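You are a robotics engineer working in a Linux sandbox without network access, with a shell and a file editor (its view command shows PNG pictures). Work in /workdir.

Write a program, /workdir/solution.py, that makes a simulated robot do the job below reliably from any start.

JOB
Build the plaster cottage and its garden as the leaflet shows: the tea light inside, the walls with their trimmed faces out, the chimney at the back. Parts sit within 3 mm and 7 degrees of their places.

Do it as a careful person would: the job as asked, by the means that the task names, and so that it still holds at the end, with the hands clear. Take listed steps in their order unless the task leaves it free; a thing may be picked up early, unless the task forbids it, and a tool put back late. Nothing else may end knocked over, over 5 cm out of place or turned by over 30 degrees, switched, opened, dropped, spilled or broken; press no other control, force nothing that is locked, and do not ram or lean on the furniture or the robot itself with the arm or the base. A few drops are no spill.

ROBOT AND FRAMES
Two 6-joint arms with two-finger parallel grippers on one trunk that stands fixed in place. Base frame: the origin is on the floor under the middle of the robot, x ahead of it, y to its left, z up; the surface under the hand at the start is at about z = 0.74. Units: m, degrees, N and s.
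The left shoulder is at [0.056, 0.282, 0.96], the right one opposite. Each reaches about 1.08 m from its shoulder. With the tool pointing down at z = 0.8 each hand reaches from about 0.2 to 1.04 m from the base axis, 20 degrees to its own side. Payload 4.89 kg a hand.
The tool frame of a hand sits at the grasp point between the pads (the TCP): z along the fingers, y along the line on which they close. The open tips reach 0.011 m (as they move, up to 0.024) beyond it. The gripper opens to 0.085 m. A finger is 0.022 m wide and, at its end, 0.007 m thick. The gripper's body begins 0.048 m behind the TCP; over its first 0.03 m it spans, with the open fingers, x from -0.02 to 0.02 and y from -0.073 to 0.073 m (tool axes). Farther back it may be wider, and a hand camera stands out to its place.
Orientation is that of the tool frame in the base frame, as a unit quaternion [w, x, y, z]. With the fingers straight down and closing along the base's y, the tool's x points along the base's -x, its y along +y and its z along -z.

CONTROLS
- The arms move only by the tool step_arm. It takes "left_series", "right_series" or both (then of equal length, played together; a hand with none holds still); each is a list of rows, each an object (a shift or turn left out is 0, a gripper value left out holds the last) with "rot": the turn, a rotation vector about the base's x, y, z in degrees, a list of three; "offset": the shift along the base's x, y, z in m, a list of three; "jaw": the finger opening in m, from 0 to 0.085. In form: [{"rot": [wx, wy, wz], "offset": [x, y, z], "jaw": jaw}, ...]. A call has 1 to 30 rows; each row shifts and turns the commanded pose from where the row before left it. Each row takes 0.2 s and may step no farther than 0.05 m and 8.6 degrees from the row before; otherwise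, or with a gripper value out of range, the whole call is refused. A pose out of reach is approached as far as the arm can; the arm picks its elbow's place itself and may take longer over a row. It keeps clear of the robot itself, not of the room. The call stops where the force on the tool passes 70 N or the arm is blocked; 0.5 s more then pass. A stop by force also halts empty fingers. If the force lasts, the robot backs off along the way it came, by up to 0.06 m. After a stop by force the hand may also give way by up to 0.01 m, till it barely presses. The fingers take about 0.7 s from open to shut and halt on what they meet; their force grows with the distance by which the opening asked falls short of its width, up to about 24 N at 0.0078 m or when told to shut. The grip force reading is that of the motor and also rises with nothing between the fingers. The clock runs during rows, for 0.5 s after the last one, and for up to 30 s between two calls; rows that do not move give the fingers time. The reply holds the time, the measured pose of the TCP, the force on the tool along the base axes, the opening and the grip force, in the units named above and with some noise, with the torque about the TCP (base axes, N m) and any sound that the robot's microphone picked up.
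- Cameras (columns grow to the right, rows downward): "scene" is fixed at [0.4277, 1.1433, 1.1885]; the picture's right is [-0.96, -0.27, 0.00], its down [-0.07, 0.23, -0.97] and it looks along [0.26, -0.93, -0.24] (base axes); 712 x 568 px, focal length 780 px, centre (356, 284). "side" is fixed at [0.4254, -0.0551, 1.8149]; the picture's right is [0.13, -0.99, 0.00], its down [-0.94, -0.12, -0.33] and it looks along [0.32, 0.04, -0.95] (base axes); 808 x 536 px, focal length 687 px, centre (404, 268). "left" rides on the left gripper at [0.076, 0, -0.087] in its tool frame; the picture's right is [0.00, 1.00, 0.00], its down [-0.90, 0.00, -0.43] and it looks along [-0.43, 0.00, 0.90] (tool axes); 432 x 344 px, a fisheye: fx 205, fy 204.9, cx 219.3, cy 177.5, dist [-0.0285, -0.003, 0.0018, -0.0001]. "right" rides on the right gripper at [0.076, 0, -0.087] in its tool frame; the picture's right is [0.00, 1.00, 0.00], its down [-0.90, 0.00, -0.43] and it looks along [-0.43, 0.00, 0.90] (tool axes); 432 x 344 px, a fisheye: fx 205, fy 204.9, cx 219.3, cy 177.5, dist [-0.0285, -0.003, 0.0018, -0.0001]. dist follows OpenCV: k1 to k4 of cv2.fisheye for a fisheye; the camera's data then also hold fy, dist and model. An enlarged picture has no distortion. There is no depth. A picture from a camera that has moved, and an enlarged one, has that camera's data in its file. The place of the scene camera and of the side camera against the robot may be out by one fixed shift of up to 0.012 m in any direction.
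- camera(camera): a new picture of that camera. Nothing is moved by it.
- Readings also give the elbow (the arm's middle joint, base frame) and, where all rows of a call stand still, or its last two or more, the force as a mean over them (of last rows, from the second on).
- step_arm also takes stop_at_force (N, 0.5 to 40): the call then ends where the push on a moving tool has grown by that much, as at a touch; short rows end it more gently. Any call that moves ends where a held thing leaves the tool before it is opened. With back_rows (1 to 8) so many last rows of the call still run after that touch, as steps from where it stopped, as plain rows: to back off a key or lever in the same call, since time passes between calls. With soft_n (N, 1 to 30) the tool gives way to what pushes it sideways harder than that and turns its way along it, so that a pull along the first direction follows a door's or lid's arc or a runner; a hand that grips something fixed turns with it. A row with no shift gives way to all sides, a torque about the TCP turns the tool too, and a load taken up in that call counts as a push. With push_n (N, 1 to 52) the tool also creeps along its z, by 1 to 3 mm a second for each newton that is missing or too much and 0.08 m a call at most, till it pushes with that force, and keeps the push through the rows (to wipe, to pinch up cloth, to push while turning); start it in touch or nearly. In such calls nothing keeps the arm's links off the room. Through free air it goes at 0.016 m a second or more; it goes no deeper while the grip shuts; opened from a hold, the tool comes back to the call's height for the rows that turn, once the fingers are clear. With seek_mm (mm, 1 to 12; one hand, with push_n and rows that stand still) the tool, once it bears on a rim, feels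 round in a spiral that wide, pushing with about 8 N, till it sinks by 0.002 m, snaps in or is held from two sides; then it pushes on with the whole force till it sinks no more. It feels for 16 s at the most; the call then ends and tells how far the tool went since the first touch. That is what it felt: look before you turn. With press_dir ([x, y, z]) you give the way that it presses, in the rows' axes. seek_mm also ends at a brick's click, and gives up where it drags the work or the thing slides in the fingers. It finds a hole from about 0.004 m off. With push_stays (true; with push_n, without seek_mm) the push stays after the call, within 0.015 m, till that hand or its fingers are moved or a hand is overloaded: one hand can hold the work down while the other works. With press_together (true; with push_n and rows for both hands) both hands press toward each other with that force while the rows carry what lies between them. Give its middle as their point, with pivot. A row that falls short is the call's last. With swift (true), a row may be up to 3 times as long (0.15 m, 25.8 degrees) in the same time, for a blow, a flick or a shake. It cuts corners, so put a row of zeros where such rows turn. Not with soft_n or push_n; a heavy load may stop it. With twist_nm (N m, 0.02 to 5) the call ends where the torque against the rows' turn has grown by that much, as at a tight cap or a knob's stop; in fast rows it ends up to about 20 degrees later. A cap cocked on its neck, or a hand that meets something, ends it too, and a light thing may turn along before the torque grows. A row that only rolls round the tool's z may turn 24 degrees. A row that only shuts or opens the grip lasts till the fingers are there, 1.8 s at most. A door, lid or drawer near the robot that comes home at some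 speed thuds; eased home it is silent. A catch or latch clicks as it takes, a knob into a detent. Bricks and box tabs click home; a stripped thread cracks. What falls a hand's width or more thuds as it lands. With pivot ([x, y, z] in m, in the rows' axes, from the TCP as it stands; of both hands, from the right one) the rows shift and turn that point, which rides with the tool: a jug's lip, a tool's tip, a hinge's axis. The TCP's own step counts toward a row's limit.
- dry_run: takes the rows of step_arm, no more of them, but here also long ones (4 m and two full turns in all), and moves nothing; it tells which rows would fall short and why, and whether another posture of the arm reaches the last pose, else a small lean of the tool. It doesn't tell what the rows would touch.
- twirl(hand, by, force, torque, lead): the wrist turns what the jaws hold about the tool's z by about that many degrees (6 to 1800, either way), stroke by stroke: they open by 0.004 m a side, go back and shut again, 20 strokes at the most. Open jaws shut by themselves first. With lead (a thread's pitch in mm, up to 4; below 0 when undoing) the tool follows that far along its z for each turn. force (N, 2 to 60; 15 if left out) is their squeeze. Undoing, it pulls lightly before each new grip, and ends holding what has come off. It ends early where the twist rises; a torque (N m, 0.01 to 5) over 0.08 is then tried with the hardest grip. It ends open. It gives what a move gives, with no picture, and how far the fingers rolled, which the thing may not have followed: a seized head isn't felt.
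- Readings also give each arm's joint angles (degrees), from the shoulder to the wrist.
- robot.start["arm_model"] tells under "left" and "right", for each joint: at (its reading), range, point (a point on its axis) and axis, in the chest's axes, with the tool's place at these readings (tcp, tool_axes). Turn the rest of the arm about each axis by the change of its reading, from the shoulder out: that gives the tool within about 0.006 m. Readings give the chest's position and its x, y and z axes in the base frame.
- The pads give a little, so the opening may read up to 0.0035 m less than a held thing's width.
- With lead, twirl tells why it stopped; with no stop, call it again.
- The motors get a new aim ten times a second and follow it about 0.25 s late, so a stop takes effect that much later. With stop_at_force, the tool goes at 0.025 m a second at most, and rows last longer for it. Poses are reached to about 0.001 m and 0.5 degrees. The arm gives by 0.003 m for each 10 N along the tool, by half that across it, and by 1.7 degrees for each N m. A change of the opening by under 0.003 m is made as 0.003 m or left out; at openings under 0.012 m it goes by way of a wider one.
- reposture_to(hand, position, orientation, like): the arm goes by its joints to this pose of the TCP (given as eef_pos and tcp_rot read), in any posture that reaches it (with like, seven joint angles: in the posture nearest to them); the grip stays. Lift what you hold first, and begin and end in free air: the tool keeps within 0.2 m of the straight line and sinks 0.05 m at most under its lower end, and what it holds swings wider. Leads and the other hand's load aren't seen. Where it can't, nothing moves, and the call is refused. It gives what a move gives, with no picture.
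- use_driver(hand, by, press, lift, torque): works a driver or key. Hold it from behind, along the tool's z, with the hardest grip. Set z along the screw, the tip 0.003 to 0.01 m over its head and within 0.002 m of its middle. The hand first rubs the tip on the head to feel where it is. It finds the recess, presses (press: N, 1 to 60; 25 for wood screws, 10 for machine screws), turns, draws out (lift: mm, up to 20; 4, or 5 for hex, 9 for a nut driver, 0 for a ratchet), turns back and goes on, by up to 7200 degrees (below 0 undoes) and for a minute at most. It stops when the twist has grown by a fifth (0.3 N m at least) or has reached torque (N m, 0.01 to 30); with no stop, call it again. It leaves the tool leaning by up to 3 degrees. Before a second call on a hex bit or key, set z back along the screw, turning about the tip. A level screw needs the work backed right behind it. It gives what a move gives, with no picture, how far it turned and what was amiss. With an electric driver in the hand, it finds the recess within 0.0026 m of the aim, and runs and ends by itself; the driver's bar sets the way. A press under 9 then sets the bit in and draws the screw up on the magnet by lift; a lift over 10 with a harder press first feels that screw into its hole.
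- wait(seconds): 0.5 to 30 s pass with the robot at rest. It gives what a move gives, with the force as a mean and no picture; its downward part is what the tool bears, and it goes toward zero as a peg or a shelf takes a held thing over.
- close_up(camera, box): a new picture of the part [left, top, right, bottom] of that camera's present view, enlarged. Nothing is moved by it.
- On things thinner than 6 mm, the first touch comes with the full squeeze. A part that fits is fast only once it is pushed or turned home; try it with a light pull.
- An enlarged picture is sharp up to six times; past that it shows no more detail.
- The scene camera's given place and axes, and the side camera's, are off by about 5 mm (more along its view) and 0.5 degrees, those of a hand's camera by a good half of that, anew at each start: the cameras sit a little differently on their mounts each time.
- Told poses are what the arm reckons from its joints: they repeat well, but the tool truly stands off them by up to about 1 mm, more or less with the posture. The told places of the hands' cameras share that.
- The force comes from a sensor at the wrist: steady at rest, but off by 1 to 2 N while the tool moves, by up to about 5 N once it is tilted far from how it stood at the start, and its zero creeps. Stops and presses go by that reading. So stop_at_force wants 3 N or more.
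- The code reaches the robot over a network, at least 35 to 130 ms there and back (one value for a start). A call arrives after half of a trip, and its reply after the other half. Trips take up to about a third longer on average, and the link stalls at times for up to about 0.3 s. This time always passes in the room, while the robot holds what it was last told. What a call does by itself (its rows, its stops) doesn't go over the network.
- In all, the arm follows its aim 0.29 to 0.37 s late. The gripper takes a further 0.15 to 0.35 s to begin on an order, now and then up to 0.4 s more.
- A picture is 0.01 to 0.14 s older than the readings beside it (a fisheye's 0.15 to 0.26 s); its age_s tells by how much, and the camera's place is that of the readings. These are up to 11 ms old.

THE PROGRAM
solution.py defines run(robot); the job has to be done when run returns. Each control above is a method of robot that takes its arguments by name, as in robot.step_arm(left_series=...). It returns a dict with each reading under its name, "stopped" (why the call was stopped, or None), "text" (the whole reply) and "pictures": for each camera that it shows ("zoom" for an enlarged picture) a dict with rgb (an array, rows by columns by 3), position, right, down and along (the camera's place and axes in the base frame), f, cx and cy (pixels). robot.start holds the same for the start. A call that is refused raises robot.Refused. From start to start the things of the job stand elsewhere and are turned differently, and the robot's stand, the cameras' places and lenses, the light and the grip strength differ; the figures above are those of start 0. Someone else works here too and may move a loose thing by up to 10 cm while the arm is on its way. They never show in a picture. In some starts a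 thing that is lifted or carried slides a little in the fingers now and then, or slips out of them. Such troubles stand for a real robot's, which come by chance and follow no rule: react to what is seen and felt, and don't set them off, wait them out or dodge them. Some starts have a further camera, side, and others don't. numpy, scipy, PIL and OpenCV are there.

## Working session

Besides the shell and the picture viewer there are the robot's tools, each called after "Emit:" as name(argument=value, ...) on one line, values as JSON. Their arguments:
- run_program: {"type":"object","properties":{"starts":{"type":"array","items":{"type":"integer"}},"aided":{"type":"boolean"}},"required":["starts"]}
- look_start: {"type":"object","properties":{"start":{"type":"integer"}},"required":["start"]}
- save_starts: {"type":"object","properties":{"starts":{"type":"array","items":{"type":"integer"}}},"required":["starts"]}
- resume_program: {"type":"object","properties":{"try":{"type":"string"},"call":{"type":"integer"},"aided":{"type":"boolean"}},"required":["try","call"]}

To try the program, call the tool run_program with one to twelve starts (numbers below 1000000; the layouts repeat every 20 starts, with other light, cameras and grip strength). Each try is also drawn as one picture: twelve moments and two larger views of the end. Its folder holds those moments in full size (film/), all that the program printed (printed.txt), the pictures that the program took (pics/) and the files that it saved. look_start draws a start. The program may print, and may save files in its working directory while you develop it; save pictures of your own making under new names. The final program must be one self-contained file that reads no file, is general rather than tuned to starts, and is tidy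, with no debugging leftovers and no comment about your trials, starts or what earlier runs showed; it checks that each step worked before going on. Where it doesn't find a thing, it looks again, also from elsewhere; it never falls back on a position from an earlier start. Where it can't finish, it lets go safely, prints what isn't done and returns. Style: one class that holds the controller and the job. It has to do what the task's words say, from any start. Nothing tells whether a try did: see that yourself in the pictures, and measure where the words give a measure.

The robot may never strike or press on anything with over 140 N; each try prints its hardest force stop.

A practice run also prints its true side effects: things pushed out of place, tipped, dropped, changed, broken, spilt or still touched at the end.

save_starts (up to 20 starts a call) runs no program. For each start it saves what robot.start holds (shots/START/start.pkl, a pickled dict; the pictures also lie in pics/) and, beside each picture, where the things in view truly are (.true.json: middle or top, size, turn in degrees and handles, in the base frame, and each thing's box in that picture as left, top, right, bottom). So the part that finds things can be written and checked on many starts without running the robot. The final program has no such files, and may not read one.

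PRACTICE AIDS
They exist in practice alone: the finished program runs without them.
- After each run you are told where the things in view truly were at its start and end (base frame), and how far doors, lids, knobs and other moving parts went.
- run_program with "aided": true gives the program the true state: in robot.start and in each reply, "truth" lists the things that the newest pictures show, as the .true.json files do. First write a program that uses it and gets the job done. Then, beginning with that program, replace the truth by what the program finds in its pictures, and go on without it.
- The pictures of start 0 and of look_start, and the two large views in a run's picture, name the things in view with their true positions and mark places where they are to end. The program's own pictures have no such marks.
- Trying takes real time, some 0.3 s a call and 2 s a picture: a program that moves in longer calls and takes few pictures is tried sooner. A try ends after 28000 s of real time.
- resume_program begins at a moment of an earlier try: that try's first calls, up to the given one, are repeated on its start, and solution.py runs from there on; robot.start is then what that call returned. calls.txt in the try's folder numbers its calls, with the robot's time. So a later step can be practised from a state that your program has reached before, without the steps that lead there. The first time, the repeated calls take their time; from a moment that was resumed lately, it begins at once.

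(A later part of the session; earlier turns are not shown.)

```bash
cd /workdir && cat src/d_find.py
```

```text
# ---------------------------------------------------------------- finding things

# What gives each kind away: a colour, its height (mm) and the least and most area of its patch (mm squared).
CLUES = {"base": ("green", 16, 9000, 60000), "rack": ("wood", 25, 9000, 80000), "leaflet": ("red", 52, 600, 4000),
         "roof": ("red", 40, 3000, 22000), "tree": ("leaf", 42, 400, 2400), "toadstool": ("red", 30, 300, 1500),
         "frog": ("lime", 8, 250, 1500), "light": ("amber", 26, 8, 250), "chimney": ("dark", 25, 30, 400)}
# The least turn after which a kind looks the same again; 0 for round ones.
PERIODS = {"light": 0, "tree": 0, "toadstool": 0, "chimney": 90 * DEG, "rack": 180 * DEG}
STANDING, LEANING = 5 * DEG, 19 * DEG
# The tilts (degrees, about its x) at which a kind lies on its side, and others at which it may come to rest.
PANEL_TILTS = ((90, -90), (0, 15, -15, 35, -35, 55, -55, 72, -72, 105, -105))
TILTS = {"door gable": PANEL_TILTS, "heart gable": PANEL_TILTS, "wall": PANEL_TILTS, "fence": PANEL_TILTS,
         "roof": ((), (0, 15, -15)), "chimney": ((85,), (0, 45, 180)), "light": ((90,), (0, 25)),
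         "tree": ((93,), (0, 25, 70, 115)), "toadstool": ((76,), (0, 25, 50, 105, 180)), "frog": ((), (0, 25, -25, 180))}


def period(kind):
    return PERIODS.get(kind, 360 * DEG)


def patches(view, colour, height, least, most):
    """Where patches of the colour with a fitting area lie, taken to be at that height."""
    mask = (colour_mask(view, colour) > 0.5).astype(np.uint8)
    _, _, figures, middles = cv2.connectedComponentsWithStats(mask)
    corners = on_level(view, middles[1:, None] + [(0, 0), (1, 0), (0, 1)], height)
    slant = np.abs(rays(view, middles[1:])[:, 2])
    areas = figures[1:, 4] * length(np.cross(corners[:, 1] - corners[:, 0], corners[:, 2] - corners[:, 0])) * slant
    return corners[(areas > least) & (areas < most) & (slant > 0.3), 0]


def scan(view, marks, anchor, point, yaws, reach):
    """For each yaw the upright pose with the best colours that has the shape's anchor near the point; best first."""
    frames = np.array([shifted(upright(0, 0, 0, yaw) @ pose(-anchor), point) for yaw in yaws])
    for scope in (reach, reach / 3):
        steps = np.linspace(-scope, scope, 7)
        offsets = box(steps, steps, [0])
        tried = np.repeat(frames[:, None], len(offsets), axis=1)
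        tried[..., :3, 3] += offsets
        hits, seen = colour_tally(view, marks, tried.reshape(-1, 4, 4))
        scores = ((hits + 0.25) / (seen + 0.5)).mean(axis=0).reshape(len(frames), -1)
        weights = np.exp((scores - scores.max(axis=1, keepdims=True)) / 0.01)
        frames[:, :3, 3] += weights @ offsets / weights.sum(axis=1, keepdims=True)
    best = scores.max(axis=1)
    return [frames[k] for k in np.argsort(-best) if best[k] > max(0.5, best.max() - 0.1)]


def rate(views, shape, found, blockers):
    """Adds to a fit its merit, from 0 to 1 for edges and colours together, and the part of the shape that is in plain sight."""
    hits, seen = np.sum([colour_tally(view, shape.marks, [found.pose], blockers) for view in views], axis=0)
    scores = ((hits + 0.25) / (seen + 0.5))[seen >= 3] if seen.max() >= 3 else np.array([0.6])
    found.merit = found.share * (scores.mean() + scores.min()) / 2
    found.whole = np.mean([unhidden(view, carry(found.pose, shape.points[::3]), blockers) for view in views])
    return found


def judge(view, kind, frame, shift, turn, blockers):
    """Fits and rates a thing that may have slid and turned on its level."""
    spans = [shift, shift, 0, 0, 0, turn if period(kind) or tilt_of(frame) > STANDING else 0]
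    return rate([view], SHAPES[kind], fit([view], SHAPES[kind], frame, spans, blockers), blockers)


def search(view, kind, table, blockers, riders, wanted):
    """Things of this kind that stand on the table in the view, best first.

    riders are blockers that stand on the thing, in its axes; wanted tells where to consider it.
    """
    colour, height, least, most = CLUES[kind]
    shape, results = SHAPES[kind], []
    anchor = np.array([0.125, 0.03, height * MM] if kind == "leaflet" else [0, 0, height * MM])
    step = 30 * DEG if shape.radius < 0.1 else 15 * DEG
    yaws = np.arange(0, period(kind) or step, step)
    marks = {name: rows[~hidden(UP / 2, rows[:, :3], riders)] for name, rows in shape.marks.items() if kind != "roof" or name == colour}
    for point in filter(wanted, patches(view, colour, table + height * MM, least * MM ** 2, most * MM ** 2)):
        frames = scan(view, marks, anchor, point, yaws, min(shape.radius / 3, 0.045))
        tries = [judge(view, kind, frame, min(shape.radius / 5, 0.02), step * 0.7,
                       blockers + [(frame @ seat, *rest) for seat, *rest in riders]) for frame in frames[:8]]
        results += sorted(tries, key=lambda found: -found.merit)[:1]
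    return sorted(results, key=lambda found: -found.merit)


def rack_contents(view, frame, blockers):
    """The rack's pose, turned the right way round, and the kind and fit of the panel in each slot."""
    options = []
    for rack, gables in product((frame, frame @ upright(0, 0, 0, np.pi)), permutations(("door gable", "heart gable"))):
        kinds = (*gables, "wall", "wall", "fence", "fence")
        slots = [rack @ upright(x * MM, y * MM, FLOOR * MM) for _, x, y in RACK_SLOTS]
        panels = []
        for k, (kind, slot) in enumerate(zip(kinds, slots)):
            others = [(slots[j], SHAPES[kinds[j]].solid, 2 * MM) for j in range(len(slots)) if j != k]
            tries = [judge(view, kind, slot @ upright(0, 0, 0, yaw), 2 * MM, 2 * DEG, blockers + others)
                     for yaw in ((0,) if kind == "fence" else (0, np.pi))]
            panels.append((kind, max(tries, key=lambda found: found.merit)))
        options.append((sum(found.merit for _, found in panels), rack, panels))
    return max(options, key=lambda option: option[0])[1:]


def table_end(view, table):
    """The y of the straight dark step where the table ends on the right, or None."""
    ys = np.arange(-0.45, -1.1, -0.003)
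    points = box(np.linspace(0.66, 1.16, 40), ys, [table])
    brightness = np.log(read(view.rgb, project(view, points).reshape(40, -1, 2)).mean(axis=2) + 10)
    seen = unhidden(view, points, ()).reshape(40, -1)
    steps = np.median((brightness[:, :-4] - brightness[:, 4:]) * (seen[:, :-4] & seen[:, 4:]), axis=0)
    return ys[steps.argmax() + 2] if steps.max() > 0.06 else None


# ---------------------------------------------------------------- finding a part that has fallen

HUNT_RADIUS, HUNT_PIXEL, HUNT_BORDER, DIRECTIONS = 0.12, 1.2 * MM, 56, 8


def tipped(kind, tilt):
    """The pose of a part that rests on the origin, tilted by so many degrees."""
    frame = pose(turn=(tilt * DEG, 0, 0))
    return shifted(frame, -np.r_[carry(frame, SHAPES[kind].middle)[:2], carry(frame, SHAPES[kind].corners)[:, 2].min()])


def plumb_view(view, centre):
    """The view as a camera in the same place would take it straight down, framing the hunt round the centre."""
    half, offset = round(HUNT_RADIUS / HUNT_PIXEL) + HUNT_BORDER, (view.camera[:3, 3] - centre) / HUNT_PIXEL
    steps = np.arange(-half, half + 1) * HUNT_PIXEL
    rgb = read(view.rgb, project(view, centre + steps[:, None, None] * X + steps[None, :, None] * Y))
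    plumb = make_view({"rgb": rgb, "position": view.camera[:3, 3], "right": Y, "down": X, "along": -UP, "f": offset[2],
                       "cx": half + 0.5 + offset[1], "cy": half + 0.5 + offset[0]}, np.eye(4), 1)
    plumb.fingers = view.fingers
    return plumb


def edge_map(view, angle):
    """From 0 to 1, how near each pixel lies to an edge whose normal has this angle."""
    dx, dy = view.slopes
    across, along = length(dx * np.cos(angle) + dy * np.sin(angle)), length(dy * np.cos(angle) - dx * np.sin(angle))
    strength = np.maximum(across - 2 * view.grain, 0) / (across + 3 * view.grain) * (across > 2.5 * along)
    return cv2.GaussianBlur(cv2.dilate(strength, np.ones((3, 3))), (0, 0), 1.2)


def likely_poses(view, kind, centre, blockers, count=24):
    """Distinct poses round the centre, of any tilt, at which a part would give edges and colours like those in the view."""
    shape, view = SHAPES[kind], plumb_view(view, centre + UP * 0.02)
    pixels = np.dstack(np.meshgrid(*map(np.arange, view.size))).reshape(-1, 2)
    free = unhidden(view, on_level(view, pixels, centre[2] + 0.02), blockers).reshape(view.size)
    maps = [edge_map(view, k * np.pi / DIRECTIONS) for k in range(DIRECTIONS)] + [colour_mask(view, colour) for colour in shape.marks]
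    span = len(free) - 2 * HUNT_BORDER
    windows = np.lib.stride_tricks.sliding_window_view(np.float32(maps) * free, (span, span), axis=(1, 2))[..., ::2, ::2]

    def response(layers, pixels):
        columns, rows = np.clip(np.rint(pixels).astype(int) - span // 2, 0, 2 * HUNT_BORDER).T
        return windows[layers, rows, columns].mean(axis=0)

    tries = []
    for tilt in sum(TILTS[kind], ()):
        for yaw in np.arange(0, (2 * np.pi if tilt % 180 else period(kind)) or DEG, 5 * MM / shape.radius):
            frame = upright(*centre + UP * FLOOR * MM, yaw) @ tipped(kind, tilt)
            _, pixels, normals = visible_edges(view, shape, frame, ())
            every = slice(0, None, len(pixels) // 100 + 1)
            layers = np.rint(np.arctan2(normals[:, 1], normals[:, 0]) * DIRECTIONS / np.pi).astype(int) % DIRECTIONS
            scores = response(layers[every], pixels[every])
            for layer, marks in enumerate(shape.marks.values(), DIRECTIONS):
                points = carry(frame, marks[:, :3])
                facing = (unit(view.camera[:3, 3] - points) * (marks[:, 3:] @ frame[:3, :3].T)).sum(axis=1) > 0.3
                scores *= 0.5 + 0.5 * response(layer, project(view, points[facing][:30])) if facing.any() else 0.9
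            row, column = np.unravel_index(scores.argmax(), scores.shape)
            middle = carry(frame, shape.middle)
            found = on_level(view, project(view, middle) + 2 * np.array([column, row]) - span // 2, middle[2])
            tries.append((scores.max(), shifted(frame, found - middle)))
    chosen = []
    for _, frame in sorted(tries, key=lambda entry: -entry[0]):
        corners = carry(frame, shape.corners)
        if len(chosen) < count and all(length(corners - carry(other, shape.corners)).mean() > shape.radius / 5 for other in chosen):
            chosen.append(frame)
    return chosen


def hunt(views, kind, frames, blockers):
    """The best fit to all the views of a part that is free to shift and turn from any of these poses."""
    shape, results = SHAPES[kind], []
    for frame in frames:
        middle = carry(frame, shape.middle)
        ray = unit(views[0].camera[:3, 3] - middle)
        frame = fit(views, shape, frame, [2 * MM, 2 * MM, 14 * MM, 0, 0, 0], blockers, pose(middle, np.cross(UP, ray))).pose
        spans = [3 * MM] * 3 + [12 * DEG, 12 * DEG, 12 * DEG * bool(period(kind))]
        found = rate(views, shape, fit(views, shape, frame, spans, blockers, frame @ pose(shape.middle)), blockers)
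        found.merit *= found.share * min(1.0, found.whole / 0.7)
        results.append(found)
    return max(results, key=lambda found: found.merit)


def squared_up(kind, frame, table):
    """A fitted pose with its x made level where the part's symmetry allows, and plumb on a known level where it nearly is."""
    if tilt_of(frame) > STANDING:
        turns = np.arange(0, 2 * np.pi, period(kind) or DEG / 2)
        return min((frame @ upright(0, 0, 0, turn) for turn in turns), key=lambda turned: -turned[2, 1])
    levels = table + np.array([0, PLATE, *(place[3] for place in PLACES.values() if place[0] == kind)]) * MM
    level = levels[np.abs(levels - frame[2, 3]).argmin()]
    middle = carry(frame, SHAPES[kind].middle)
    return upright(*middle[:2], level if abs(level - frame[2, 3]) < 3 * MM else frame[2, 3], heading(frame)) @ pose(-SHAPES[kind].middle * (X + Y))
```

```bash
cd /workdir && cat src/e_arm.py src/f_plan.py
```

```text
# ---------------------------------------------------------------- the arms and the room around them

SHOULDERS = {"right": np.array([0.06, -0.42, 0.96]), "left": np.array([0.06, 0.42, 0.96])}
UPPER_ARM, FOREARM, WRIST_ASIDE, WRIST_AHEAD, HAND_LENGTH = 0.425, 0.392, 0.134, 0.1, 0.242
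LINK_RADIUS, MOST_ROLL, MOST_TILT, LEAST_SPARE = 0.06, 168 * DEG, 56 * DEG, 5 * MM
ROW_SHIFT, ROW_TURN, ROWS_A_CALL = 0.045, 8.2 * DEG, 30


def wrist_axes(hand, positions, along):
    """The wrist's centre, the axis that leads to it, and the normal of the arm's plane toward the outside."""
    side = np.sign(SHOULDERS[hand][1])
    wrist = positions - HAND_LENGTH * along
    out = wrist - SHOULDERS[hand]
    bearing = np.arctan2(out[..., 1], out[..., 0]) + side * np.arcsin(np.minimum(WRIST_ASIDE / length(out[..., :2]), 1))
    across = np.stack([-np.sin(bearing), np.cos(bearing), np.zeros_like(bearing)], axis=-1)
    return wrist, unit(np.cross(along, across)), side * across


def posture(hand, tools):
    """For tool poses: the reach to spare, the last joint's roll, the tool's tilt and points along the links."""
    along, facing = tools[..., :3, 2], -tools[..., :3, 0]
    wrist, ahead, outward = wrist_axes(hand, tools[..., :3, 3], along)
    bend = wrist - WRIST_AHEAD * ahead
    end = bend + WRIST_ASIDE * outward
    span = length(end - SHOULDERS[hand])[..., None]
    way = (end - SHOULDERS[hand]) / span
    foot = np.minimum((span ** 2 + UPPER_ARM ** 2 - FOREARM ** 2) / (2 * span), UPPER_ARM)
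    elbow = SHOULDERS[hand] + foot * way + np.sqrt(UPPER_ARM ** 2 - foot ** 2) * unit(UP - way * way[..., 2:])
    return Record(spare=UPPER_ARM + FOREARM - span[..., 0], tilt=np.arccos(np.clip(-along[..., 2], -1, 1)),
                  roll=np.arctan2((facing * np.cross(along, ahead)).sum(axis=-1), (facing * ahead).sum(axis=-1)),
                  links=np.stack([wrist, bend, end, (2 * end + elbow) / 3, (end + 2 * elbow) / 3, elbow], axis=-2))


def strain(hand, tools):
    """How awkward tool poses are for the arm; endless where it can't take them."""
    arm = posture(hand, tools)
    cost = (arm.tilt / (22 * DEG)) ** 2 + (0.015 / np.maximum(arm.spare, 1e-6)) ** 2 + (arm.roll / (170 * DEG)) ** 2
    return np.where((arm.spare > LEAST_SPARE) & (np.abs(arm.roll) < MOST_ROLL) & (arm.tilt < MOST_TILT), cost, np.inf)


def within_reach(hand, tool, spare=0.015):
    """The pose, drawn level toward the shoulder as far as the arm needs."""
    inward = unit((SHOULDERS[hand] - tool[:3, 3]) * [1, 1, 0]) * 3 * MM
    for _ in range(120):
        if posture(hand, tool).spare >= spare:
            break
        tool = shifted(tool, inward)
    return tool


def between(hand, start, end, step=ROW_SHIFT):
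    """Poses on a straight line, a row apart, that roll the way round which the last joint allows."""
    rolls = posture(hand, np.array([start, end])).roll
    count = max(1, int(np.ceil(length(end[:3, 3] - start[:3, 3]) / step)))
    while True:
        shares = np.linspace(0, 1, count + 1)[:, None]
        positions, along = (start[:3, k] + shares * (end[:3, k] - start[:3, k]) for k in (3, 2))
        along, roll = unit(along), rolls[0] + shares * (rolls[1] - rolls[0])
        ahead = wrist_axes(hand, positions, along)[1]
        facing = np.cos(roll) * ahead + np.sin(roll) * np.cross(along, ahead)
        tools = np.tile(np.eye(4), (count + 1, 1, 1))
        tools[:, :3] = np.stack([-facing, np.cross(facing, along), along, positions], axis=-1)
        widest = Rotation.from_matrix(tools[1:, :3, :3] @ tools[:-1, :3, :3].transpose(0, 2, 1)).magnitude().max()
        if widest <= ROW_TURN:
            return list(tools[1:])
        count = max(count + 1, int(count * widest / ROW_TURN))


def make_obstacle(corners):
    """A convex piece together with all that lies under it, so that the way up from a clear pose is clear too."""
    corners = np.vstack([corners, corners * [1, 1, 0]])
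    return Record(planes=hull_planes(corners), low=corners.min(axis=0), high=corners.max(axis=0))


def clearance(points, obstacles, limit):
    """The least distance between points and obstacles, up to the limit."""
    least, low, high = limit, points.min(axis=0) - limit, points.max(axis=0) + limit
    for obstacle in obstacles:
        if (obstacle.low < high).all() and (obstacle.high > low).all():
            near = points[((points > obstacle.low - limit) & (points < obstacle.high + limit)).all(axis=1)]
            least = min(least, outside(obstacle.planes, near).min(initial=limit))
    return least


def room_for(hand, tools, skin, obstacles, limit=0.03):
    """The least clearance of the arm's links and of points that ride on the tool, over all these poses."""
    tools = np.reshape(tools, (-1, 4, 4))
    points = skin @ tools[:, :3, :3].transpose(0, 2, 1) + tools[:, None, :3, 3]
    links = posture(hand, tools).links.reshape(-1, 3)
    return min(clearance(points.reshape(-1, 3), obstacles, limit), clearance(links, obstacles, limit + LINK_RADIUS) - LINK_RADIUS)


def aimed_at(target, yaw, tilt, distance, off_axis=16 * DEG):
    """The tool pose whose camera sees the target from that distance, along a ray tilted from the vertical."""
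    tool = pointing_down(yaw, tilt - off_axis)
    return shifted(tool, target - carry(tool, CAMERA_PLACE + distance * np.array([-np.sin(off_axis), 0, np.cos(off_axis)])))


# ---------------------------------------------------------------- choosing grips

# Ways to take each kind: the point between the pads (mm), the turn of the line on which they close (degrees from y),
# the width, how far the tips reach past the point and how far the pads may sit to one side (mm), and a handicap.
GABLE_GRIPS = [((0, 0, 66), 0, 10, 14, 0, 0), ((20, 0, 56), 0, 10, 12, 0, 0.4), ((-20, 0, 56), 0, 10, 12, 0, 0.4)]
GRIPS = {
    "door gable": GABLE_GRIPS,
    "heart gable": GABLE_GRIPS,
    "wall": [((0, 0, 42), 0, 10, 11, 0, 0), ((16, 0, 44), 0, 10, 11, 0, 0.4), ((-16, 0, 44), 0, 10, 11, 0, 0.4)],
    "fence": [((0, 0, 26), 0, 8, 10, 0, 0), ((13, 0, 26), 0, 8, 10, 0, 0.4), ((-13, 0, 26), 0, 8, 10, 0, 0.4),
              ((0, 0, 26), 90, 61, 8, 3, 2)],
    "roof": [((0, 0, 64), 90, 22, 8, 4, 0), ((0, 18, 64), 90, 22, 8, 4, 1), ((0, -18, 64), 90, 22, 8, 4, 1)],
    "chimney": [((0, 0, 25), 0, 24.8, 8, 4, 0)],
    "light": [((0, 0, 14.5), 0, 35.5, 4.5, 6, 0)],
    "tree": [((0, 0, 42), 0, 32, 8, 5, 0)],
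    "toadstool": [((0, 0, 24), 0, 32, 7, 5, 0)],
    "frog": [((0, 2.75, 6.5), 0, 28, 3, 2, 0), ((0, 0, 6.5), 90, 38.2, 3, 6.5, 1.5)],
}
# Further ways to take a part that has fallen over: the height of the point on it, the line on which the pads close, the width.
LOW_GRIPS = {"door gable": [(42, X, 80)], "heart gable": [(42, X, 80)], "wall": [(30, X, 68), (28, UP, 56)],
             "fence": [(22, X, 61), (19.5, UP, 39)], "roof": [], "chimney": [(25, X, 24.8)], "light": [(11, X, 35.5)],
             "tree": [(40, X, 32)], "toadstool": [(24, X, 32)], "frog": [(5, X, 38.2)]}
LOW_DEPTHS, MOST_CANT = (1, 2, 3.2, 6), 20 * DEG
LEANS = (0, *(sign * lean for lean in (5, 10, 16, 22, 28, 35, 42, 50) for sign in (1, -1)))
# A roof that no square grip reaches is fetched nearer with the pads canted on its ridge.
CANTS = {"roof": (0, 6, -6, 11, -11, 16, -16)}
PLAY, LEAST_ROOM, HOVER = 9 * MM, 1.2 * MM, 60 * MM
CHANGE_OF_HANDS, RELAY = 0.4, 5.0
# For each sort of seat: how far over it a part begins to enter, under which height it is surely in and how widely
# the hand may feel round for it (mm), and how many plain touches come first, since a spiral can twist a panel in the grip.
FITS = {"round": (8, 5.5, 4, 0), "panel": (8, 5.5, 3, 9), "chimney": (9, 6.5, 4, 0), "roof": (14, 6, 0, 0), "frog": (4, 10, 0, 0),
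        "table": (8, 20, 0, 0)}


def make_spot(support, seat, sort, place=None):
    entry, home, seek, touches = FITS.get(sort, FITS["panel" if period(sort) else "round"])
    return Record(support=support, seat=seat, place=place, entry=entry * MM, home=home * MM, seek=seek, touches=touches)


def symmetries(kind):
    return [upright(0, 0, 0, yaw) for yaw in np.arange(0, 359 * DEG, period(kind) or 15 * DEG)]


@lru_cache(maxsize=None)
def usual_grips(kind):
    """Every grip that suits a standing part of a kind, with the tool's pose in the part's axes."""
    own = [make_obstacle(piece + UP) for piece in SHAPES[kind].pieces]
    grips = []
    for (point, axis, width, depth, aside, handicap), cant in product(GRIPS[kind], CANTS.get(kind, [0])):
        point, width, depth = np.array(point) * MM, (width + abs(cant) * 0.15) * MM, depth * MM
        opening = width + PLAY + abs(cant) * 0.35 * MM
        yaws = (axis, axis + 180) if period(kind) > np.pi else (axis,)
        for yaw, lean, side in product(yaws, LEANS, [0] if cant else {0, aside, -aside}):
            tool = upright(*point, yaw * DEG) @ pose(turn=(cant * DEG, 0, 0)) @ pointing_down(0, lean * DEG)
            tool = tool @ pose((side * MM, 0, depth - tip_reach(width)))
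            too_low = max(0.0, point[2] - depth - carry(tool, gripper(width).skin)[:, 2].min() - abs(cant) * 0.3 * MM)
            tool = shifted(tool, UP * too_low)
            if too_low < 0.4 * depth and clearance(carry(shifted(tool, UP), gripper(opening).skin), own, 0.01) > LEAST_ROOM:
                cost = handicap + 0.3 * bool(side) + 2 * too_low / depth + abs(cant)
                grips += [Record(tool=turn @ tool, width=width, opening=opening, handicap=cost, canted=bool(cant))
                          for turn in symmetries(kind)]
    return grips


def grips_for(kind, frame):
    """The usual grips, and for a fallen part those from above with the pads' lowest corner a little under the point."""
    grips = list(usual_grips(kind))
    for (height, axis, width), sign, lean, depth in product(LOW_GRIPS[kind] * int(tilt_of(frame) > STANDING), (1, -1), LEANS, LOW_DEPTHS):
        across, width = frame[:3, :3] @ axis * sign, width * MM
        point = upright(*carry(frame, UP * height * MM), np.arctan2(-across[0], across[1])) @ pose(turn=X * np.arcsin(across[2]))
        tool = pointing_down(0, lean * DEG)
        pad = carry(tool, gripper_pieces(width)[0])
        lowest = pad[:, 2].min()
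        tool = shifted(tool, (-pad[pad[:, 2] < lowest + 8 * MM, 0].mean(), 0, -lowest - depth * MM))
        grips.append(Record(tool=invert(frame) @ point @ tool, width=width, opening=min(width + PLAY, WIDEST),
                            handicap=2 / depth, canted=False))
    return grips


def crowding(scene, hand, frame, grip):
    """The cost of the tight fit among the scene's obstacles when the part is gripped at this pose."""
    tool = frame @ grip.tool
    key = (hand, grip.opening, (np.round(tool, 4) + 0.0).tobytes())
    if key not in scene.known:
        room = room_for(hand, tool, np.vstack([gripper(grip.width).skin, gripper(grip.opening).skin]), scene.obstacles, 0.015)
        scene.known[key] = (3 * MM / room) ** 2 if room > LEAST_ROOM else np.inf
    return scene.known[key]


def best_move(scene, start, spots, limit, grips=None, hands=HANDS):
    """The cheapest hand, grip and spot for taking the part from start, if any costs less than the limit."""
    grips, best = grips or grips_for(scene.kind, start), None
    grips = [grip for grip in grips if abs((start @ grip.tool)[2, 1]) < np.sin(MOST_CANT) and not (grip.canted and spots[0].place)]
    if not grips:
        return None
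    seats = [(spot, spot.seat @ turn) for spot in spots for turn in symmetries(scene.kind)]
    frames = np.array([start] + [spot.support.pose @ seat for spot, seat in seats])
    tools = frames[:, None] @ np.array([grip.tool for grip in grips])
    usable = (np.abs(tools[..., 2, 1]) < np.sin(MOST_CANT)) & (tools[..., 2, 2] < -np.cos(MOST_TILT))
    usable &= usable[0]
    for hand in hands:
        strains = np.full(usable.shape, np.inf)
        strains[usable] = np.maximum(strain(hand, tools[usable]), strain(hand, shifted(tools[usable], UP * HOVER)) / 2)
        bounds = strains[0] + strains[1:] + [grip.handicap for grip in grips] + CHANGE_OF_HANDS * (hand != scene.hand)
        for j, k in zip(*np.unravel_index(np.argsort(bounds, axis=None), bounds.shape)):
            if not bounds[j, k] < limit:
                break
            cost = bounds[j, k] + crowding(scene, hand, start, grips[k])
            if cost < limit:
                cost += crowding(scene, hand, frames[j + 1], grips[k])
            if cost < limit:
                best, limit = Record(hand=hand, grip=grips[k], spot=seats[j][0], seat=seats[j][1], cost=cost), cost
    return best


def first_move(scene, start, goals, rests):
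    """The move to one of the goals, or to one of the resting spots where two moves are much easier than one."""
    best, grips = best_move(scene, start, goals, np.inf), grips_for(scene.kind, start)
    limit = (best.cost if best else 200) - RELAY
    for rest in rests if limit > 0 else ():
        first = best_move(scene, start, [rest], limit, grips)
        second = first and best_move(scene, rest.support.pose @ first.seat, goals, limit - first.cost)
        if second:
            best, limit = first, first.cost + second.cost
            best.cost = limit + RELAY
    return best
```

```bash
cd /workdir && cat src/h_robot.py src/i_look.py
```

```text
# ---------------------------------------------------------------- the controller and the job

TABLE, TABLE_TINT = 0.74, np.array([0.93, 1.0, 1.05])
NEAREST_WALL = -0.55
TRAVEL_LEVEL = 0.125
PARKS = {"right": (0.36, -0.33, 1.05), "left": (0.33, 0.48, 1.05)}
TILES = [(0.93, -0.28), (0.93, -0.5), (0.93, -0.72), (0.67, -0.72), (0.67, -0.5), (0.67, -0.28), (0.67, -0.05), (0.93, -0.05),
         (0.93, 0.18), (0.67, 0.18)]
TILE_RADIUS = 0.175
FROM_ABOVE, FROM_ASIDE, FROM_ELSEWHERE = (16, 26, 36, 46), (36, 44), (4, 22, 30, 42)
KIT = ("leaflet", "base", "rack", "roof", "tree", "tree", "toadstool", "frog", "light", "chimney")
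FURNISHINGS = ("leaflet", "base", "rack")
SEATED, SURE, LIKELY = 0.76, 0.52, 0.3
TOUCH, DRIFT_GAIN = 4.0, 0.25
TRIAL_LEANS = [(0, 0), (0.12, 0.12), (-0.12, -0.12), (-0.12, 0.12), (0.12, -0.12)]
GRAZE, SQUEEZE, FIRM = 0.6 * MM, 4 * MM, 22.0
THIN, APPROACH = 12 * MM, 22 * MM
NUDGES = MM * np.array([(0, 0), (2, 0), (-2, 0), (0, 2), (0, -2), (2, 2), (-2, -2), (2, -2), (-2, 2), (0, 0), (4, 0), (-4, 0)])
MOVES, ATTEMPTS, ROUNDS = 6, 7, 3


class Setback(Exception):
    """A step didn't work out."""


class CottageBuilder:
    def __init__(self, robot):
        self.robot, self.readings = robot, robot.start
        self.hands = {}
        for name in HANDS:
            lens, tool = make_view(robot.start["pictures"][name], np.eye(4), 1), self.tool(name)
            self.hands[name] = Record(name=name, aim=tool, opening=WIDEST, lens=lens, seat=invert(tool) @ lens.told,
                                      mount=np.eye(4), balance=colour_balance(lens, TABLE, TABLE_TINT), calibrated=False)
        self.hand = None
        self.load = None
        self.lifts = 0
        self.things = []
        self.table = Record(pose=upright(0, 0, TABLE), place=None, front=np.inf)
        for kind in KIT:
            self.add(kind)
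        self.leaflet, self.base, self.rack = self.things[:3]
        self.wall = min(NEAREST_WALL, posture("right", self.tool("right")).links[:, 1].min() - LINK_RADIUS - 0.025)

    # ------------------------------------------------------------ what is known of the things

    def add(self, kind, frame=None, support=None):
        thing = Record(kind=kind, shape=SHAPES[kind], pose=None, support=support, place=None, lost=True, hunted=False, obstacles=[])
        self.things.append(thing)
        if frame is not None:
            self.settle(thing, frame)

    def settle(self, thing, frame):
        """Notes a thing's pose; what stands on it goes with it."""
        for other in self.things:
            if other.support is thing:
                self.settle(other, frame @ invert(thing.pose) @ other.pose)
        if thing.pose is None:
            self.table.front = min(self.table.front, carry(frame, thing.shape.corners)[:, 0].min())
        touchable = UP * 2 * MM * (thing.kind == "base")
        thing.pose, thing.lost = frame, False
        thing.obstacles = [make_obstacle(carry(frame, piece) - touchable) for piece in thing.shape.pieces]

    def miss(self, thing):
        """Notes that a thing has to be found again, and returns the setback that this is."""
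        thing.lost, thing.support, thing.place, thing.obstacles = True, None, None, []
        return Setback(f"the {thing.kind} isn't where it was")

    def known(self, thing):
        """Whether the poses of a thing and of all that bears it are sure."""
        return not thing.lost and (thing.support is None or self.known(thing.support))

    def riders(self, thing):
        """All that stands on a thing, directly or not."""
        return [rider for other in self.things if other.support is thing for rider in (other, *self.riders(other))]

    def obstacles(self, but=None):
        room = [box((0, 2), (-2, 2), [TABLE]), box((-1, 2), (-2, self.wall), [3])]
        standing = [thing for thing in self.things if thing is not but]
        if self.load:
            standing = [thing for thing in standing if thing is not self.load.part and thing.support is not self.load.part]
        return [make_obstacle(piece) for piece in room] + [piece for thing in standing for piece in thing.obstacles]

    def blockers(self, but=None):
        """What may hide a thing: all the others whose poses are sure."""
        return [(thing.pose, thing.shape.solid, (12 if thing is self.leaflet else 1.5) * MM) for thing in self.things
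                if thing is not but and self.known(thing)]

    # ------------------------------------------------------------ moving

    def tool(self, name=None):
        name = name or self.hand.name
        w, x, y, z = self.readings[name + "_tcp_rot"]
        return pose(self.readings[name + "_eef_pos"], Rotation.from_quat([x, y, z, w]).as_rotvec())

    def gap(self):
        return self.readings[self.hand.name + "_gripper_width"]

    def play(self, tools, **options):
        """Sends one row for each pose; False if the robot stopped on the way."""
        rows = [{"offset": (end - start)[:3, 3].tolist(), "rot": (turn_between(start, end) / DEG).tolist(), "jaw": self.hand.opening}
                for start, end in zip([self.hand.aim, *tools], tools)]
        self.hand.aim = tools[-1]
        for first in range(0, len(rows), ROWS_A_CALL):
            self.readings = self.robot.step_arm(**{self.hand.name + "_series": rows[first:first + ROWS_A_CALL]}, **options)
            if self.readings["stopped"]:
                self.hand.aim = self.tool()
                return False
        return True

    def near(self, goal):
        return length((goal - self.tool())[:3, 3]) < 2 * MM and length(turn_between(self.tool(), goal)) < DEG

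    def go(self, *stops, step=ROW_SHIFT):
        """Moves through free air by way of these poses and comes to rest at the last."""
        for _ in range(3):
            tools = [self.hand.aim]
            for stop in stops:
                tools += between(self.hand.name, tools[-1], stop, step)
            if not self.play(tools[1:] + [stops[-1]]):
                raise Setback("the arm was " + self.readings["stopped"])
            for _ in range(4):
                if self.near(stops[-1]):
                    self.hand.aim = blend(self.hand.aim, self.tool(), DRIFT_GAIN)
                    return
                self.readings = self.robot.wait(seconds=0.5)
            self.hand.aim, stops = self.tool(), stops[-1:]
        raise Setback("the arm fell short")

    def line_up(self, goal, point):
        """Puts a point that rides with the tool closely over where the goal has it.

        The joints move in small jumps, so slightly different leans about that point are tried.
        """
        for k, lean in enumerate(TRIAL_LEANS):
            self.go(goal @ pose(point) @ pose(turn=(*np.radians(lean), 0)) @ pose(-point), step=0.01)
            if length((carry(self.tool(), point) - carry(goal, point))[:2]) < (0.35 + 0.07 * k) * MM:
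                break

    def feel(self, offset, step):
        """Moves slowly by the offset; False if something is met on the way."""
        start, way = self.hand.aim, unit(offset)
        free = self.play(between(self.hand.name, start, shifted(start, offset), step), stop_at_force=TOUCH)
        if not free:
            self.hand.aim = shifted(start, way * (way @ (self.tool() - start)[:3, 3]))
        return free

    def set_fingers(self, opening):
        self.hand.opening = opening
        self.play([self.hand.aim])

    def cargo(self):
        """Points on the hand and on what it holds, in the tool's axes."""
        if self.load is None:
            return gripper(self.hand.opening).skin
        shape = self.load.part.shape
        return np.vstack([gripper(self.load.grip.width).skin, carry(self.load.held, np.vstack([shape.corners, shape.points]))])

    def aloft(self, tool, level=TRAVEL_LEVEL):
        """The pose, raised till the hand and its load are at that level over the table, and within reach."""
        lowest = carry(tool, self.cargo())[:, 2].min()
        return within_reach(self.hand.name, shifted(tool, UP * max(0.0, TABLE + level - lowest)))

    def above(self, tool, least):
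        """The nearest pose over this one, at least so much higher, where the hand and its load are well clear."""
        skin, obstacles = self.cargo() if self.load else np.vstack([self.cargo(), gripper(WIDEST).skin]), self.obstacles()
        for lift in np.arange(least, 0.16, 0.01):
            raised = within_reach(self.hand.name, shifted(tool, way_up(tool) * lift), LEAST_SPARE)
            if clearance(carry(raised, skin), obstacles, 0.02) > 0.011:
                break
        return raised

    def berth(self, tool):
        """The pose, or one a little to its side from which the load passes its neighbours better on the way up or down."""
        points, obstacles = carry(tool, self.cargo()), self.obstacles()
        offsets = np.vstack([np.zeros(3), post(oval(0, 0, 7 * MM, count=8), [0])])
        best = max(offsets, key=lambda offset: clearance(points + offset, obstacles, 6 * MM) - 0.3 * length(offset))
        return within_reach(self.hand.name, shifted(tool, best), LEAST_SPARE)

    def rise(self):
        """Lifts the hand, and its load, clear of all that is near."""
        lifted = shifted(self.hand.aim, way_up(self.hand.aim) * 0.014)
        stops = [within_reach(self.hand.name, lifted, LEAST_SPARE)]
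        if self.load and not np.allclose(self.berth(lifted), stops[0]):
            stops.append(self.berth(lifted))
        self.go(*stops, self.above(stops[-1], 0.008), step=0.014)

    def travel(self, goal):
        """Moves to a pose in free air, over the top of everything unless it is close by."""
        name, start, skin, obstacles = self.hand.name, self.hand.aim, self.cargo(), self.obstacles()
        levels = (0, TRAVEL_LEVEL, 0.18, 0.24, 0.3)[int(length((goal - start)[:2, 3]) > 0.08):]
        wanted = min(0.02, room_for(name, [start, goal], skin, obstacles) - 2 * MM)
        for share, inward, level in product((1, 0.4), (0, 0.12), levels):
            first, last = self.aloft(start, level), self.aloft(goal, level)
            drawn = [shifted(tool, unit(-tool[:3, 3] * [1, 1, 0]) * inward) for tool in (first, last) if inward]
            stops = [start, first, *drawn, last, goal]
            stops = [start] + [stop for before, stop in zip(stops, stops[1:]) if not np.allclose(before, stop)]
            tools = np.array([start] + [tool for pair in zip(stops, stops[1:]) for tool in between(name, *pair, 0.015)])
            if posture(name, tools).spare.min() > LEAST_SPARE / 2 and room_for(name, tools, skin, obstacles) >= wanted * share:
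                return self.go(*stops[1:] or [goal])
        raise Setback("no clear way for the hand")

    def park(self):
        self.hand.opening = WIDEST
        self.travel(shifted(pointing_down(), PARKS[self.hand.name]))

    def use(self, name):
        """Makes this the working hand, with the other one out of its way."""
        if self.hand is None:
            self.hand = self.hands[HANDS[1 - HANDS.index(name)]]
        if self.hand.name != name:
            self.park()
            self.hand = self.hands[name]

    # ------------------------------------------------------------ looking

    def picture(self, points=None):
        """A new view; enlarged to frame the points, if any are given."""
        name, lens = self.hand.name, self.hand.lens
        if points is None:
            picture = self.robot.camera(camera=name)["pictures"][name]
        else:
            lens.camera = self.tool() @ self.hand.seat @ self.hand.mount
            pixels = np.clip(project(lens, points), 0, lens.size)
            low, high = pixels.min(axis=0), pixels.max(axis=0)
            half = np.clip((high - low).max() / 2, 36, 140)
            middle = np.clip((low + high) / 2, half, lens.size - half)
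            frame = np.rint(np.r_[middle - half, middle + half]).astype(int).tolist()
            picture = self.robot.close_up(camera=name, box=frame)["pictures"]["zoom"]
        view = make_view(picture, self.hand.mount, self.hand.balance)
        view.tool = view.told @ invert(self.hand.seat)
        view.fingers = (view.tool, gripper(self.gap()).solid, 2 * MM)
        if self.load:
            self.settle(self.load.part, view.tool @ self.load.held)
        return view

    @staticmethod
    def bearing(name, point):
        out = point - SHOULDERS[name]
        return np.arctan2(out[1], out[0])

    def station(self, name, target, yaws, tilts, distances, thing=None):
        """The easiest pose from which a hand's camera is aimed at the target, with little of the thing hidden; or None.

        The yaws count from the arm's bearing.
        """
        choices = product(self.bearing(name, target) + np.radians(yaws), np.radians(tilts), distances)
        tools = np.array([aimed_at(target, *choice) for choice in choices])
        costs = strain(name, tools)
        for k in np.flatnonzero(np.isfinite(costs)) if thing else ():
            eye = carry(tools[k], CAMERA_PLACE)
            costs[k] += 8 * hidden(eye, carry(thing.pose, thing.shape.points[::8]), self.blockers(thing)).mean()
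        skin, obstacles = self.cargo() if self.load else gripper(WIDEST).skin, self.obstacles()
        for k in np.argsort(costs, kind="stable")[:np.isfinite(costs).sum()]:
            if room_for(name, tools[k], skin, obstacles) > 0.02:
                return tools[k]
        return None

    def visit(self, target, tilts, distances, thing=None):
        """Aims the camera at the target, with the other hand if this one can't; False if neither can."""
        for name in sorted(HANDS, key=lambda name: name != self.hand.name)[:1 if self.load else 2]:
            tool = self.station(name, target, (0, 25, -25, 50, -50, 80, -80), tilts, distances, thing)
            if tool is not None:
                self.use(name)
                if not self.load:
                    self.hand.opening = WIDEST
                self.travel(tool)
                return True
        return False

    def tour(self, target, points, stations):
        """Views of the points from those of the stations (yaws, tilts, distance) that the working hand can take."""
        views = []
        for yaws, tilts, distance in stations:
            tool = self.station(self.hand.name, target, yaws, tilts, (distance, distance + 0.04))
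            if tool is not None:
                self.travel(tool)
                views.append(self.picture(points))
        return views

    def calibrate(self, thing):
        """Finds how the working hand's camera truly sits, from several views of a thing; returns the last view."""
        target = carry(thing.pose, UP * PLATE * MM)
        square = wrap(heading(thing.pose) + np.pi / 2 - self.bearing(self.hand.name, target), np.pi) / DEG
        views = self.tour(target, carry(thing.pose, np.vstack([thing.shape.corners * 1.1, (0, 0, 0.1)])),
                          [((-80, -60), (16, 28), 0.24), ((0,), (16, 28), 0.38), ((80, 60), (16, 28), 0.24),
                           ((square, square / 2), (36, 44), 0.29)])
        mount, frame = calibrate(views, thing.shape, thing.pose, self.hand.mount, TABLE, self.blockers(thing))
        for view in views:
            view.camera = view.told @ mount
        if sum(fit([view], thing.shape, frame, [MM, MM, 0, 0, 0, DEG / 3], self.blockers(thing)).share > 0.6 for view in views) < 3:
            raise self.miss(thing)
        self.hand.mount, self.hand.calibrated = mount, True
        self.settle(thing, upright(*frame[:2, 3], TABLE, heading(frame)))
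        return views[-1]

    def unexplained(self, view, point, thing):
        """Whether a patch of colour at this point may be the thing, given the others that are known."""
        others = [other for other in self.things if other is not thing and self.known(other)]
        foot = np.array([[*point[:2], TABLE + 5 * MM]])
        return (0.4 < point[0] < 1.3 and self.wall < point[1] < 0.42
                and clearance(foot, [piece for other in others for piece in other.obstacles], 0.02) > 8 * MM
                and unhidden(view, point[None], [(other.pose, other.shape.solid, 0) for other in others])[0])

    def sighting(self, view, thing):
        """The best sign in the view of a lost thing that stands on the table, or None."""
        riders = [(invert(thing.pose) @ other.pose, other.shape.solid, 4 * MM) for other in self.riders(thing)]
        results = search(view, thing.kind, TABLE, self.blockers(), riders, lambda point: self.unexplained(view, point, thing))
        for found in results:
            found.merit *= min(1.0, found.whole / (0.5 if thing.kind in FURNISHINGS else 0.95)) ** 2
            if thing is self.rack and thing.pose is not None and length(turn_between(thing.pose, found.pose)) > np.pi / 2:
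                found.pose = found.pose @ upright(0, 0, 0, np.pi)
        return max(results, key=lambda found: found.merit, default=None)

    def scout(self, point, things):
        """Looks down at a point for those of the things that are lost; returns the signs of them that aren't sure."""
        lost, point = [thing for thing in things if thing.lost], np.array([point[0], max(point[1], self.wall + 0.13), TABLE])
        if lost and not self.load:
            self.use("left" if point[1] > 0.1 else "right")
        if not lost or not self.visit(point, (8, 16, 24, 32, 40, 48), (0.45,)):
            return []
        views, signs = {}, []
        for thing in lost:
            wide = thing.kind in FURNISHINGS
            if wide not in views:
                views[wide] = self.picture(None if wide else post(oval(*point[:2], TILE_RADIUS), [TABLE + 0.02]))
            found = self.sighting(views[wide], thing)
            if found and found.merit > SURE and (thing is self.leaflet or length(found.pose[:3, 3] - point) < 1.2 * TILE_RADIUS):
                self.settle(thing, found.pose)
            elif found and found.merit > LIKELY:
                signs.append((found, thing, views[wide]))
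        return signs

    def look_for(self, things):
        """Searches the table tile by tile, from where the things were last seen; each unsure sign gets a look of its own."""
        last_seen = [thing.pose[:2, 3] for thing in things if thing.lost and thing.pose is not None]
        doubtful = []
        for point in last_seen + sorted(TILES, key=lambda tile: length(tile - last_seen[0]) if last_seen else 0):
            for sign in self.scout(point, things):
                doubtful += [sign, *self.scout(sign[0].pose[:2, 3], [sign[1]])]
        for found, thing, view in sorted(doubtful, key=lambda sign: -sign[0].merit):
            if thing.lost and self.unexplained(view, carry(found.pose, thing.shape.middle), thing):
                self.settle(thing, found.pose)

    def locate(self, part, point):
        """The best fit of a lost part, however it may lie, to views of a point from three sides; None if it can't be seen."""
        centre = np.array([point[0], max(point[1], self.wall + 0.1), TABLE])
        if not self.load:
            self.use("left" if centre[1] > 0.05 else "right")
        if not self.visit(centre, (8, 16, 24, 32, 40), (0.4,)):
            return None
        views = [self.picture(post(oval(*centre[:2], HUNT_RADIUS + part.shape.radius), [TABLE + 0.02]))]
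        for thing in (self.base, self.rack):
            if length(thing.pose[:3, 3] - centre) < HUNT_RADIUS and not self.confirm(views[0], thing, 8 * MM, 8 * DEG):
                raise self.miss(thing)
        frames = likely_poses(views[0], part.kind, centre, self.blockers()) + [part.pose] * (part.pose is not None)
        views += self.tour(centre, post(oval(*centre[:2], HUNT_RADIUS + part.shape.radius / 2), [TABLE + 0.02]),
                           [((-80, -60, -40), (28, 36, 44), 0.3), ((80, 60, 40), (28, 36, 44), 0.3)])
        return hunt(views, part.kind, frames, self.blockers())

    def track_down(self, part):
        """Looks ever farther from where a part was last seen; a doubtful find counts only when the whole table has no better."""
        last_seen = part.pose[:2, 3] if part.pose is not None else np.array(TILES[0])
        grid = box(np.arange(0.6, 1.05, 0.2), np.arange(-0.65, 0.4, 0.2), [0])[:, :2]
        best = Record(merit=LIKELY / 2, pose=None)
        for point in [last_seen, *sorted(grid, key=lambda point: length(point - last_seen))]:
            best = max(best, self.locate(part, point) or best, key=lambda found: found.merit)
            if best.merit > LIKELY:
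                break
        if best.pose is None:
            raise Setback(f"the {part.kind} can't be found")
        self.settle(part, squared_up(part.kind, best.pose, TABLE))
        part.hunted = True

    def find_wall(self):
        if self.visit(np.array([*TILES[0], TABLE]), (8, 16), (0.45,)):
            end = table_end(self.picture(), TABLE)
            if end is not None:
                self.wall = min(self.wall, end - 0.02)

    def survey(self):
        """Finds whatever is lost or not yet known, and calibrates each hand's camera once."""
        right, left = (self.hands[name] for name in HANDS)
        if not right.calibrated:
            self.use("right")
            self.find_wall()
        self.look_for([self.base, self.rack] + [self.leaflet] * (not right.calibrated))
        if self.base.lost or self.rack.lost:
            raise Setback("the base or the rack can't be found")
        if not left.calibrated and not any(thing.support is self.rack for thing in self.things):
            for _, x, y in RACK_SLOTS:
                self.add("door gable", self.rack.pose @ upright(x * MM, y * MM, FLOOR * MM), self.rack)
        if not right.calibrated:
            self.use("right")
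            self.calibrate(self.base)
        self.look_for([thing for thing in self.things if thing.pose is None and thing is not self.leaflet])
        if not left.calibrated:
            self.use("left")
            view = self.calibrate(self.rack)
            self.things = [thing for thing in self.things if thing.support is not self.rack]
            frame, panels = rack_contents(view, self.rack.pose, self.blockers())
            self.settle(self.rack, frame)
            for kind, found in panels:
                self.add(kind, found.pose, self.rack)
                if found.merit < LIKELY:
                    self.miss(self.things[-1])
        for part in self.things:
            if part.lost and part is not self.leaflet:
                self.track_down(part)

    def confirm(self, view, thing, shift, turn, least=0.4):
        """Renews a thing's pose from the view; False if that share of its edges, or a part's colours, aren't there."""
        found = judge(view, thing.kind, thing.pose, shift, turn, self.blockers(thing))
        there = found.share > least and length(found.change[:2]) < 1.6 * shift and (found.merit > LIKELY or least < SURE)
        if there:
            self.settle(thing, found.pose)
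        return there

    def inspect(self, part, tilts, least=SURE):
        """Renews a part's pose from close by, and that of the base or rack that it stands on."""
        lost, play = part, (2.5 * MM, 4 * DEG) if part.support else (8 * MM, 8 * DEG)
        for tilts in (tilts, FROM_ELSEWHERE):
            middle = carry(part.pose, part.shape.middle)
            if self.visit(middle, tilts, np.array([0.16, 0.2, 0.25]) + part.shape.radius, part):
                reach = part.shape.radius + (0.05 if part.support else 0.015)
                view = self.picture(middle + box(*[(-reach * 0.7, reach * 0.7)] * 3))
                lost = part.support if part.support and not self.confirm(view, part.support, 8 * MM, 3 * DEG) else part
                if lost is part and self.confirm(view, part, *play, least):
                    return
        raise self.miss(lost)
```

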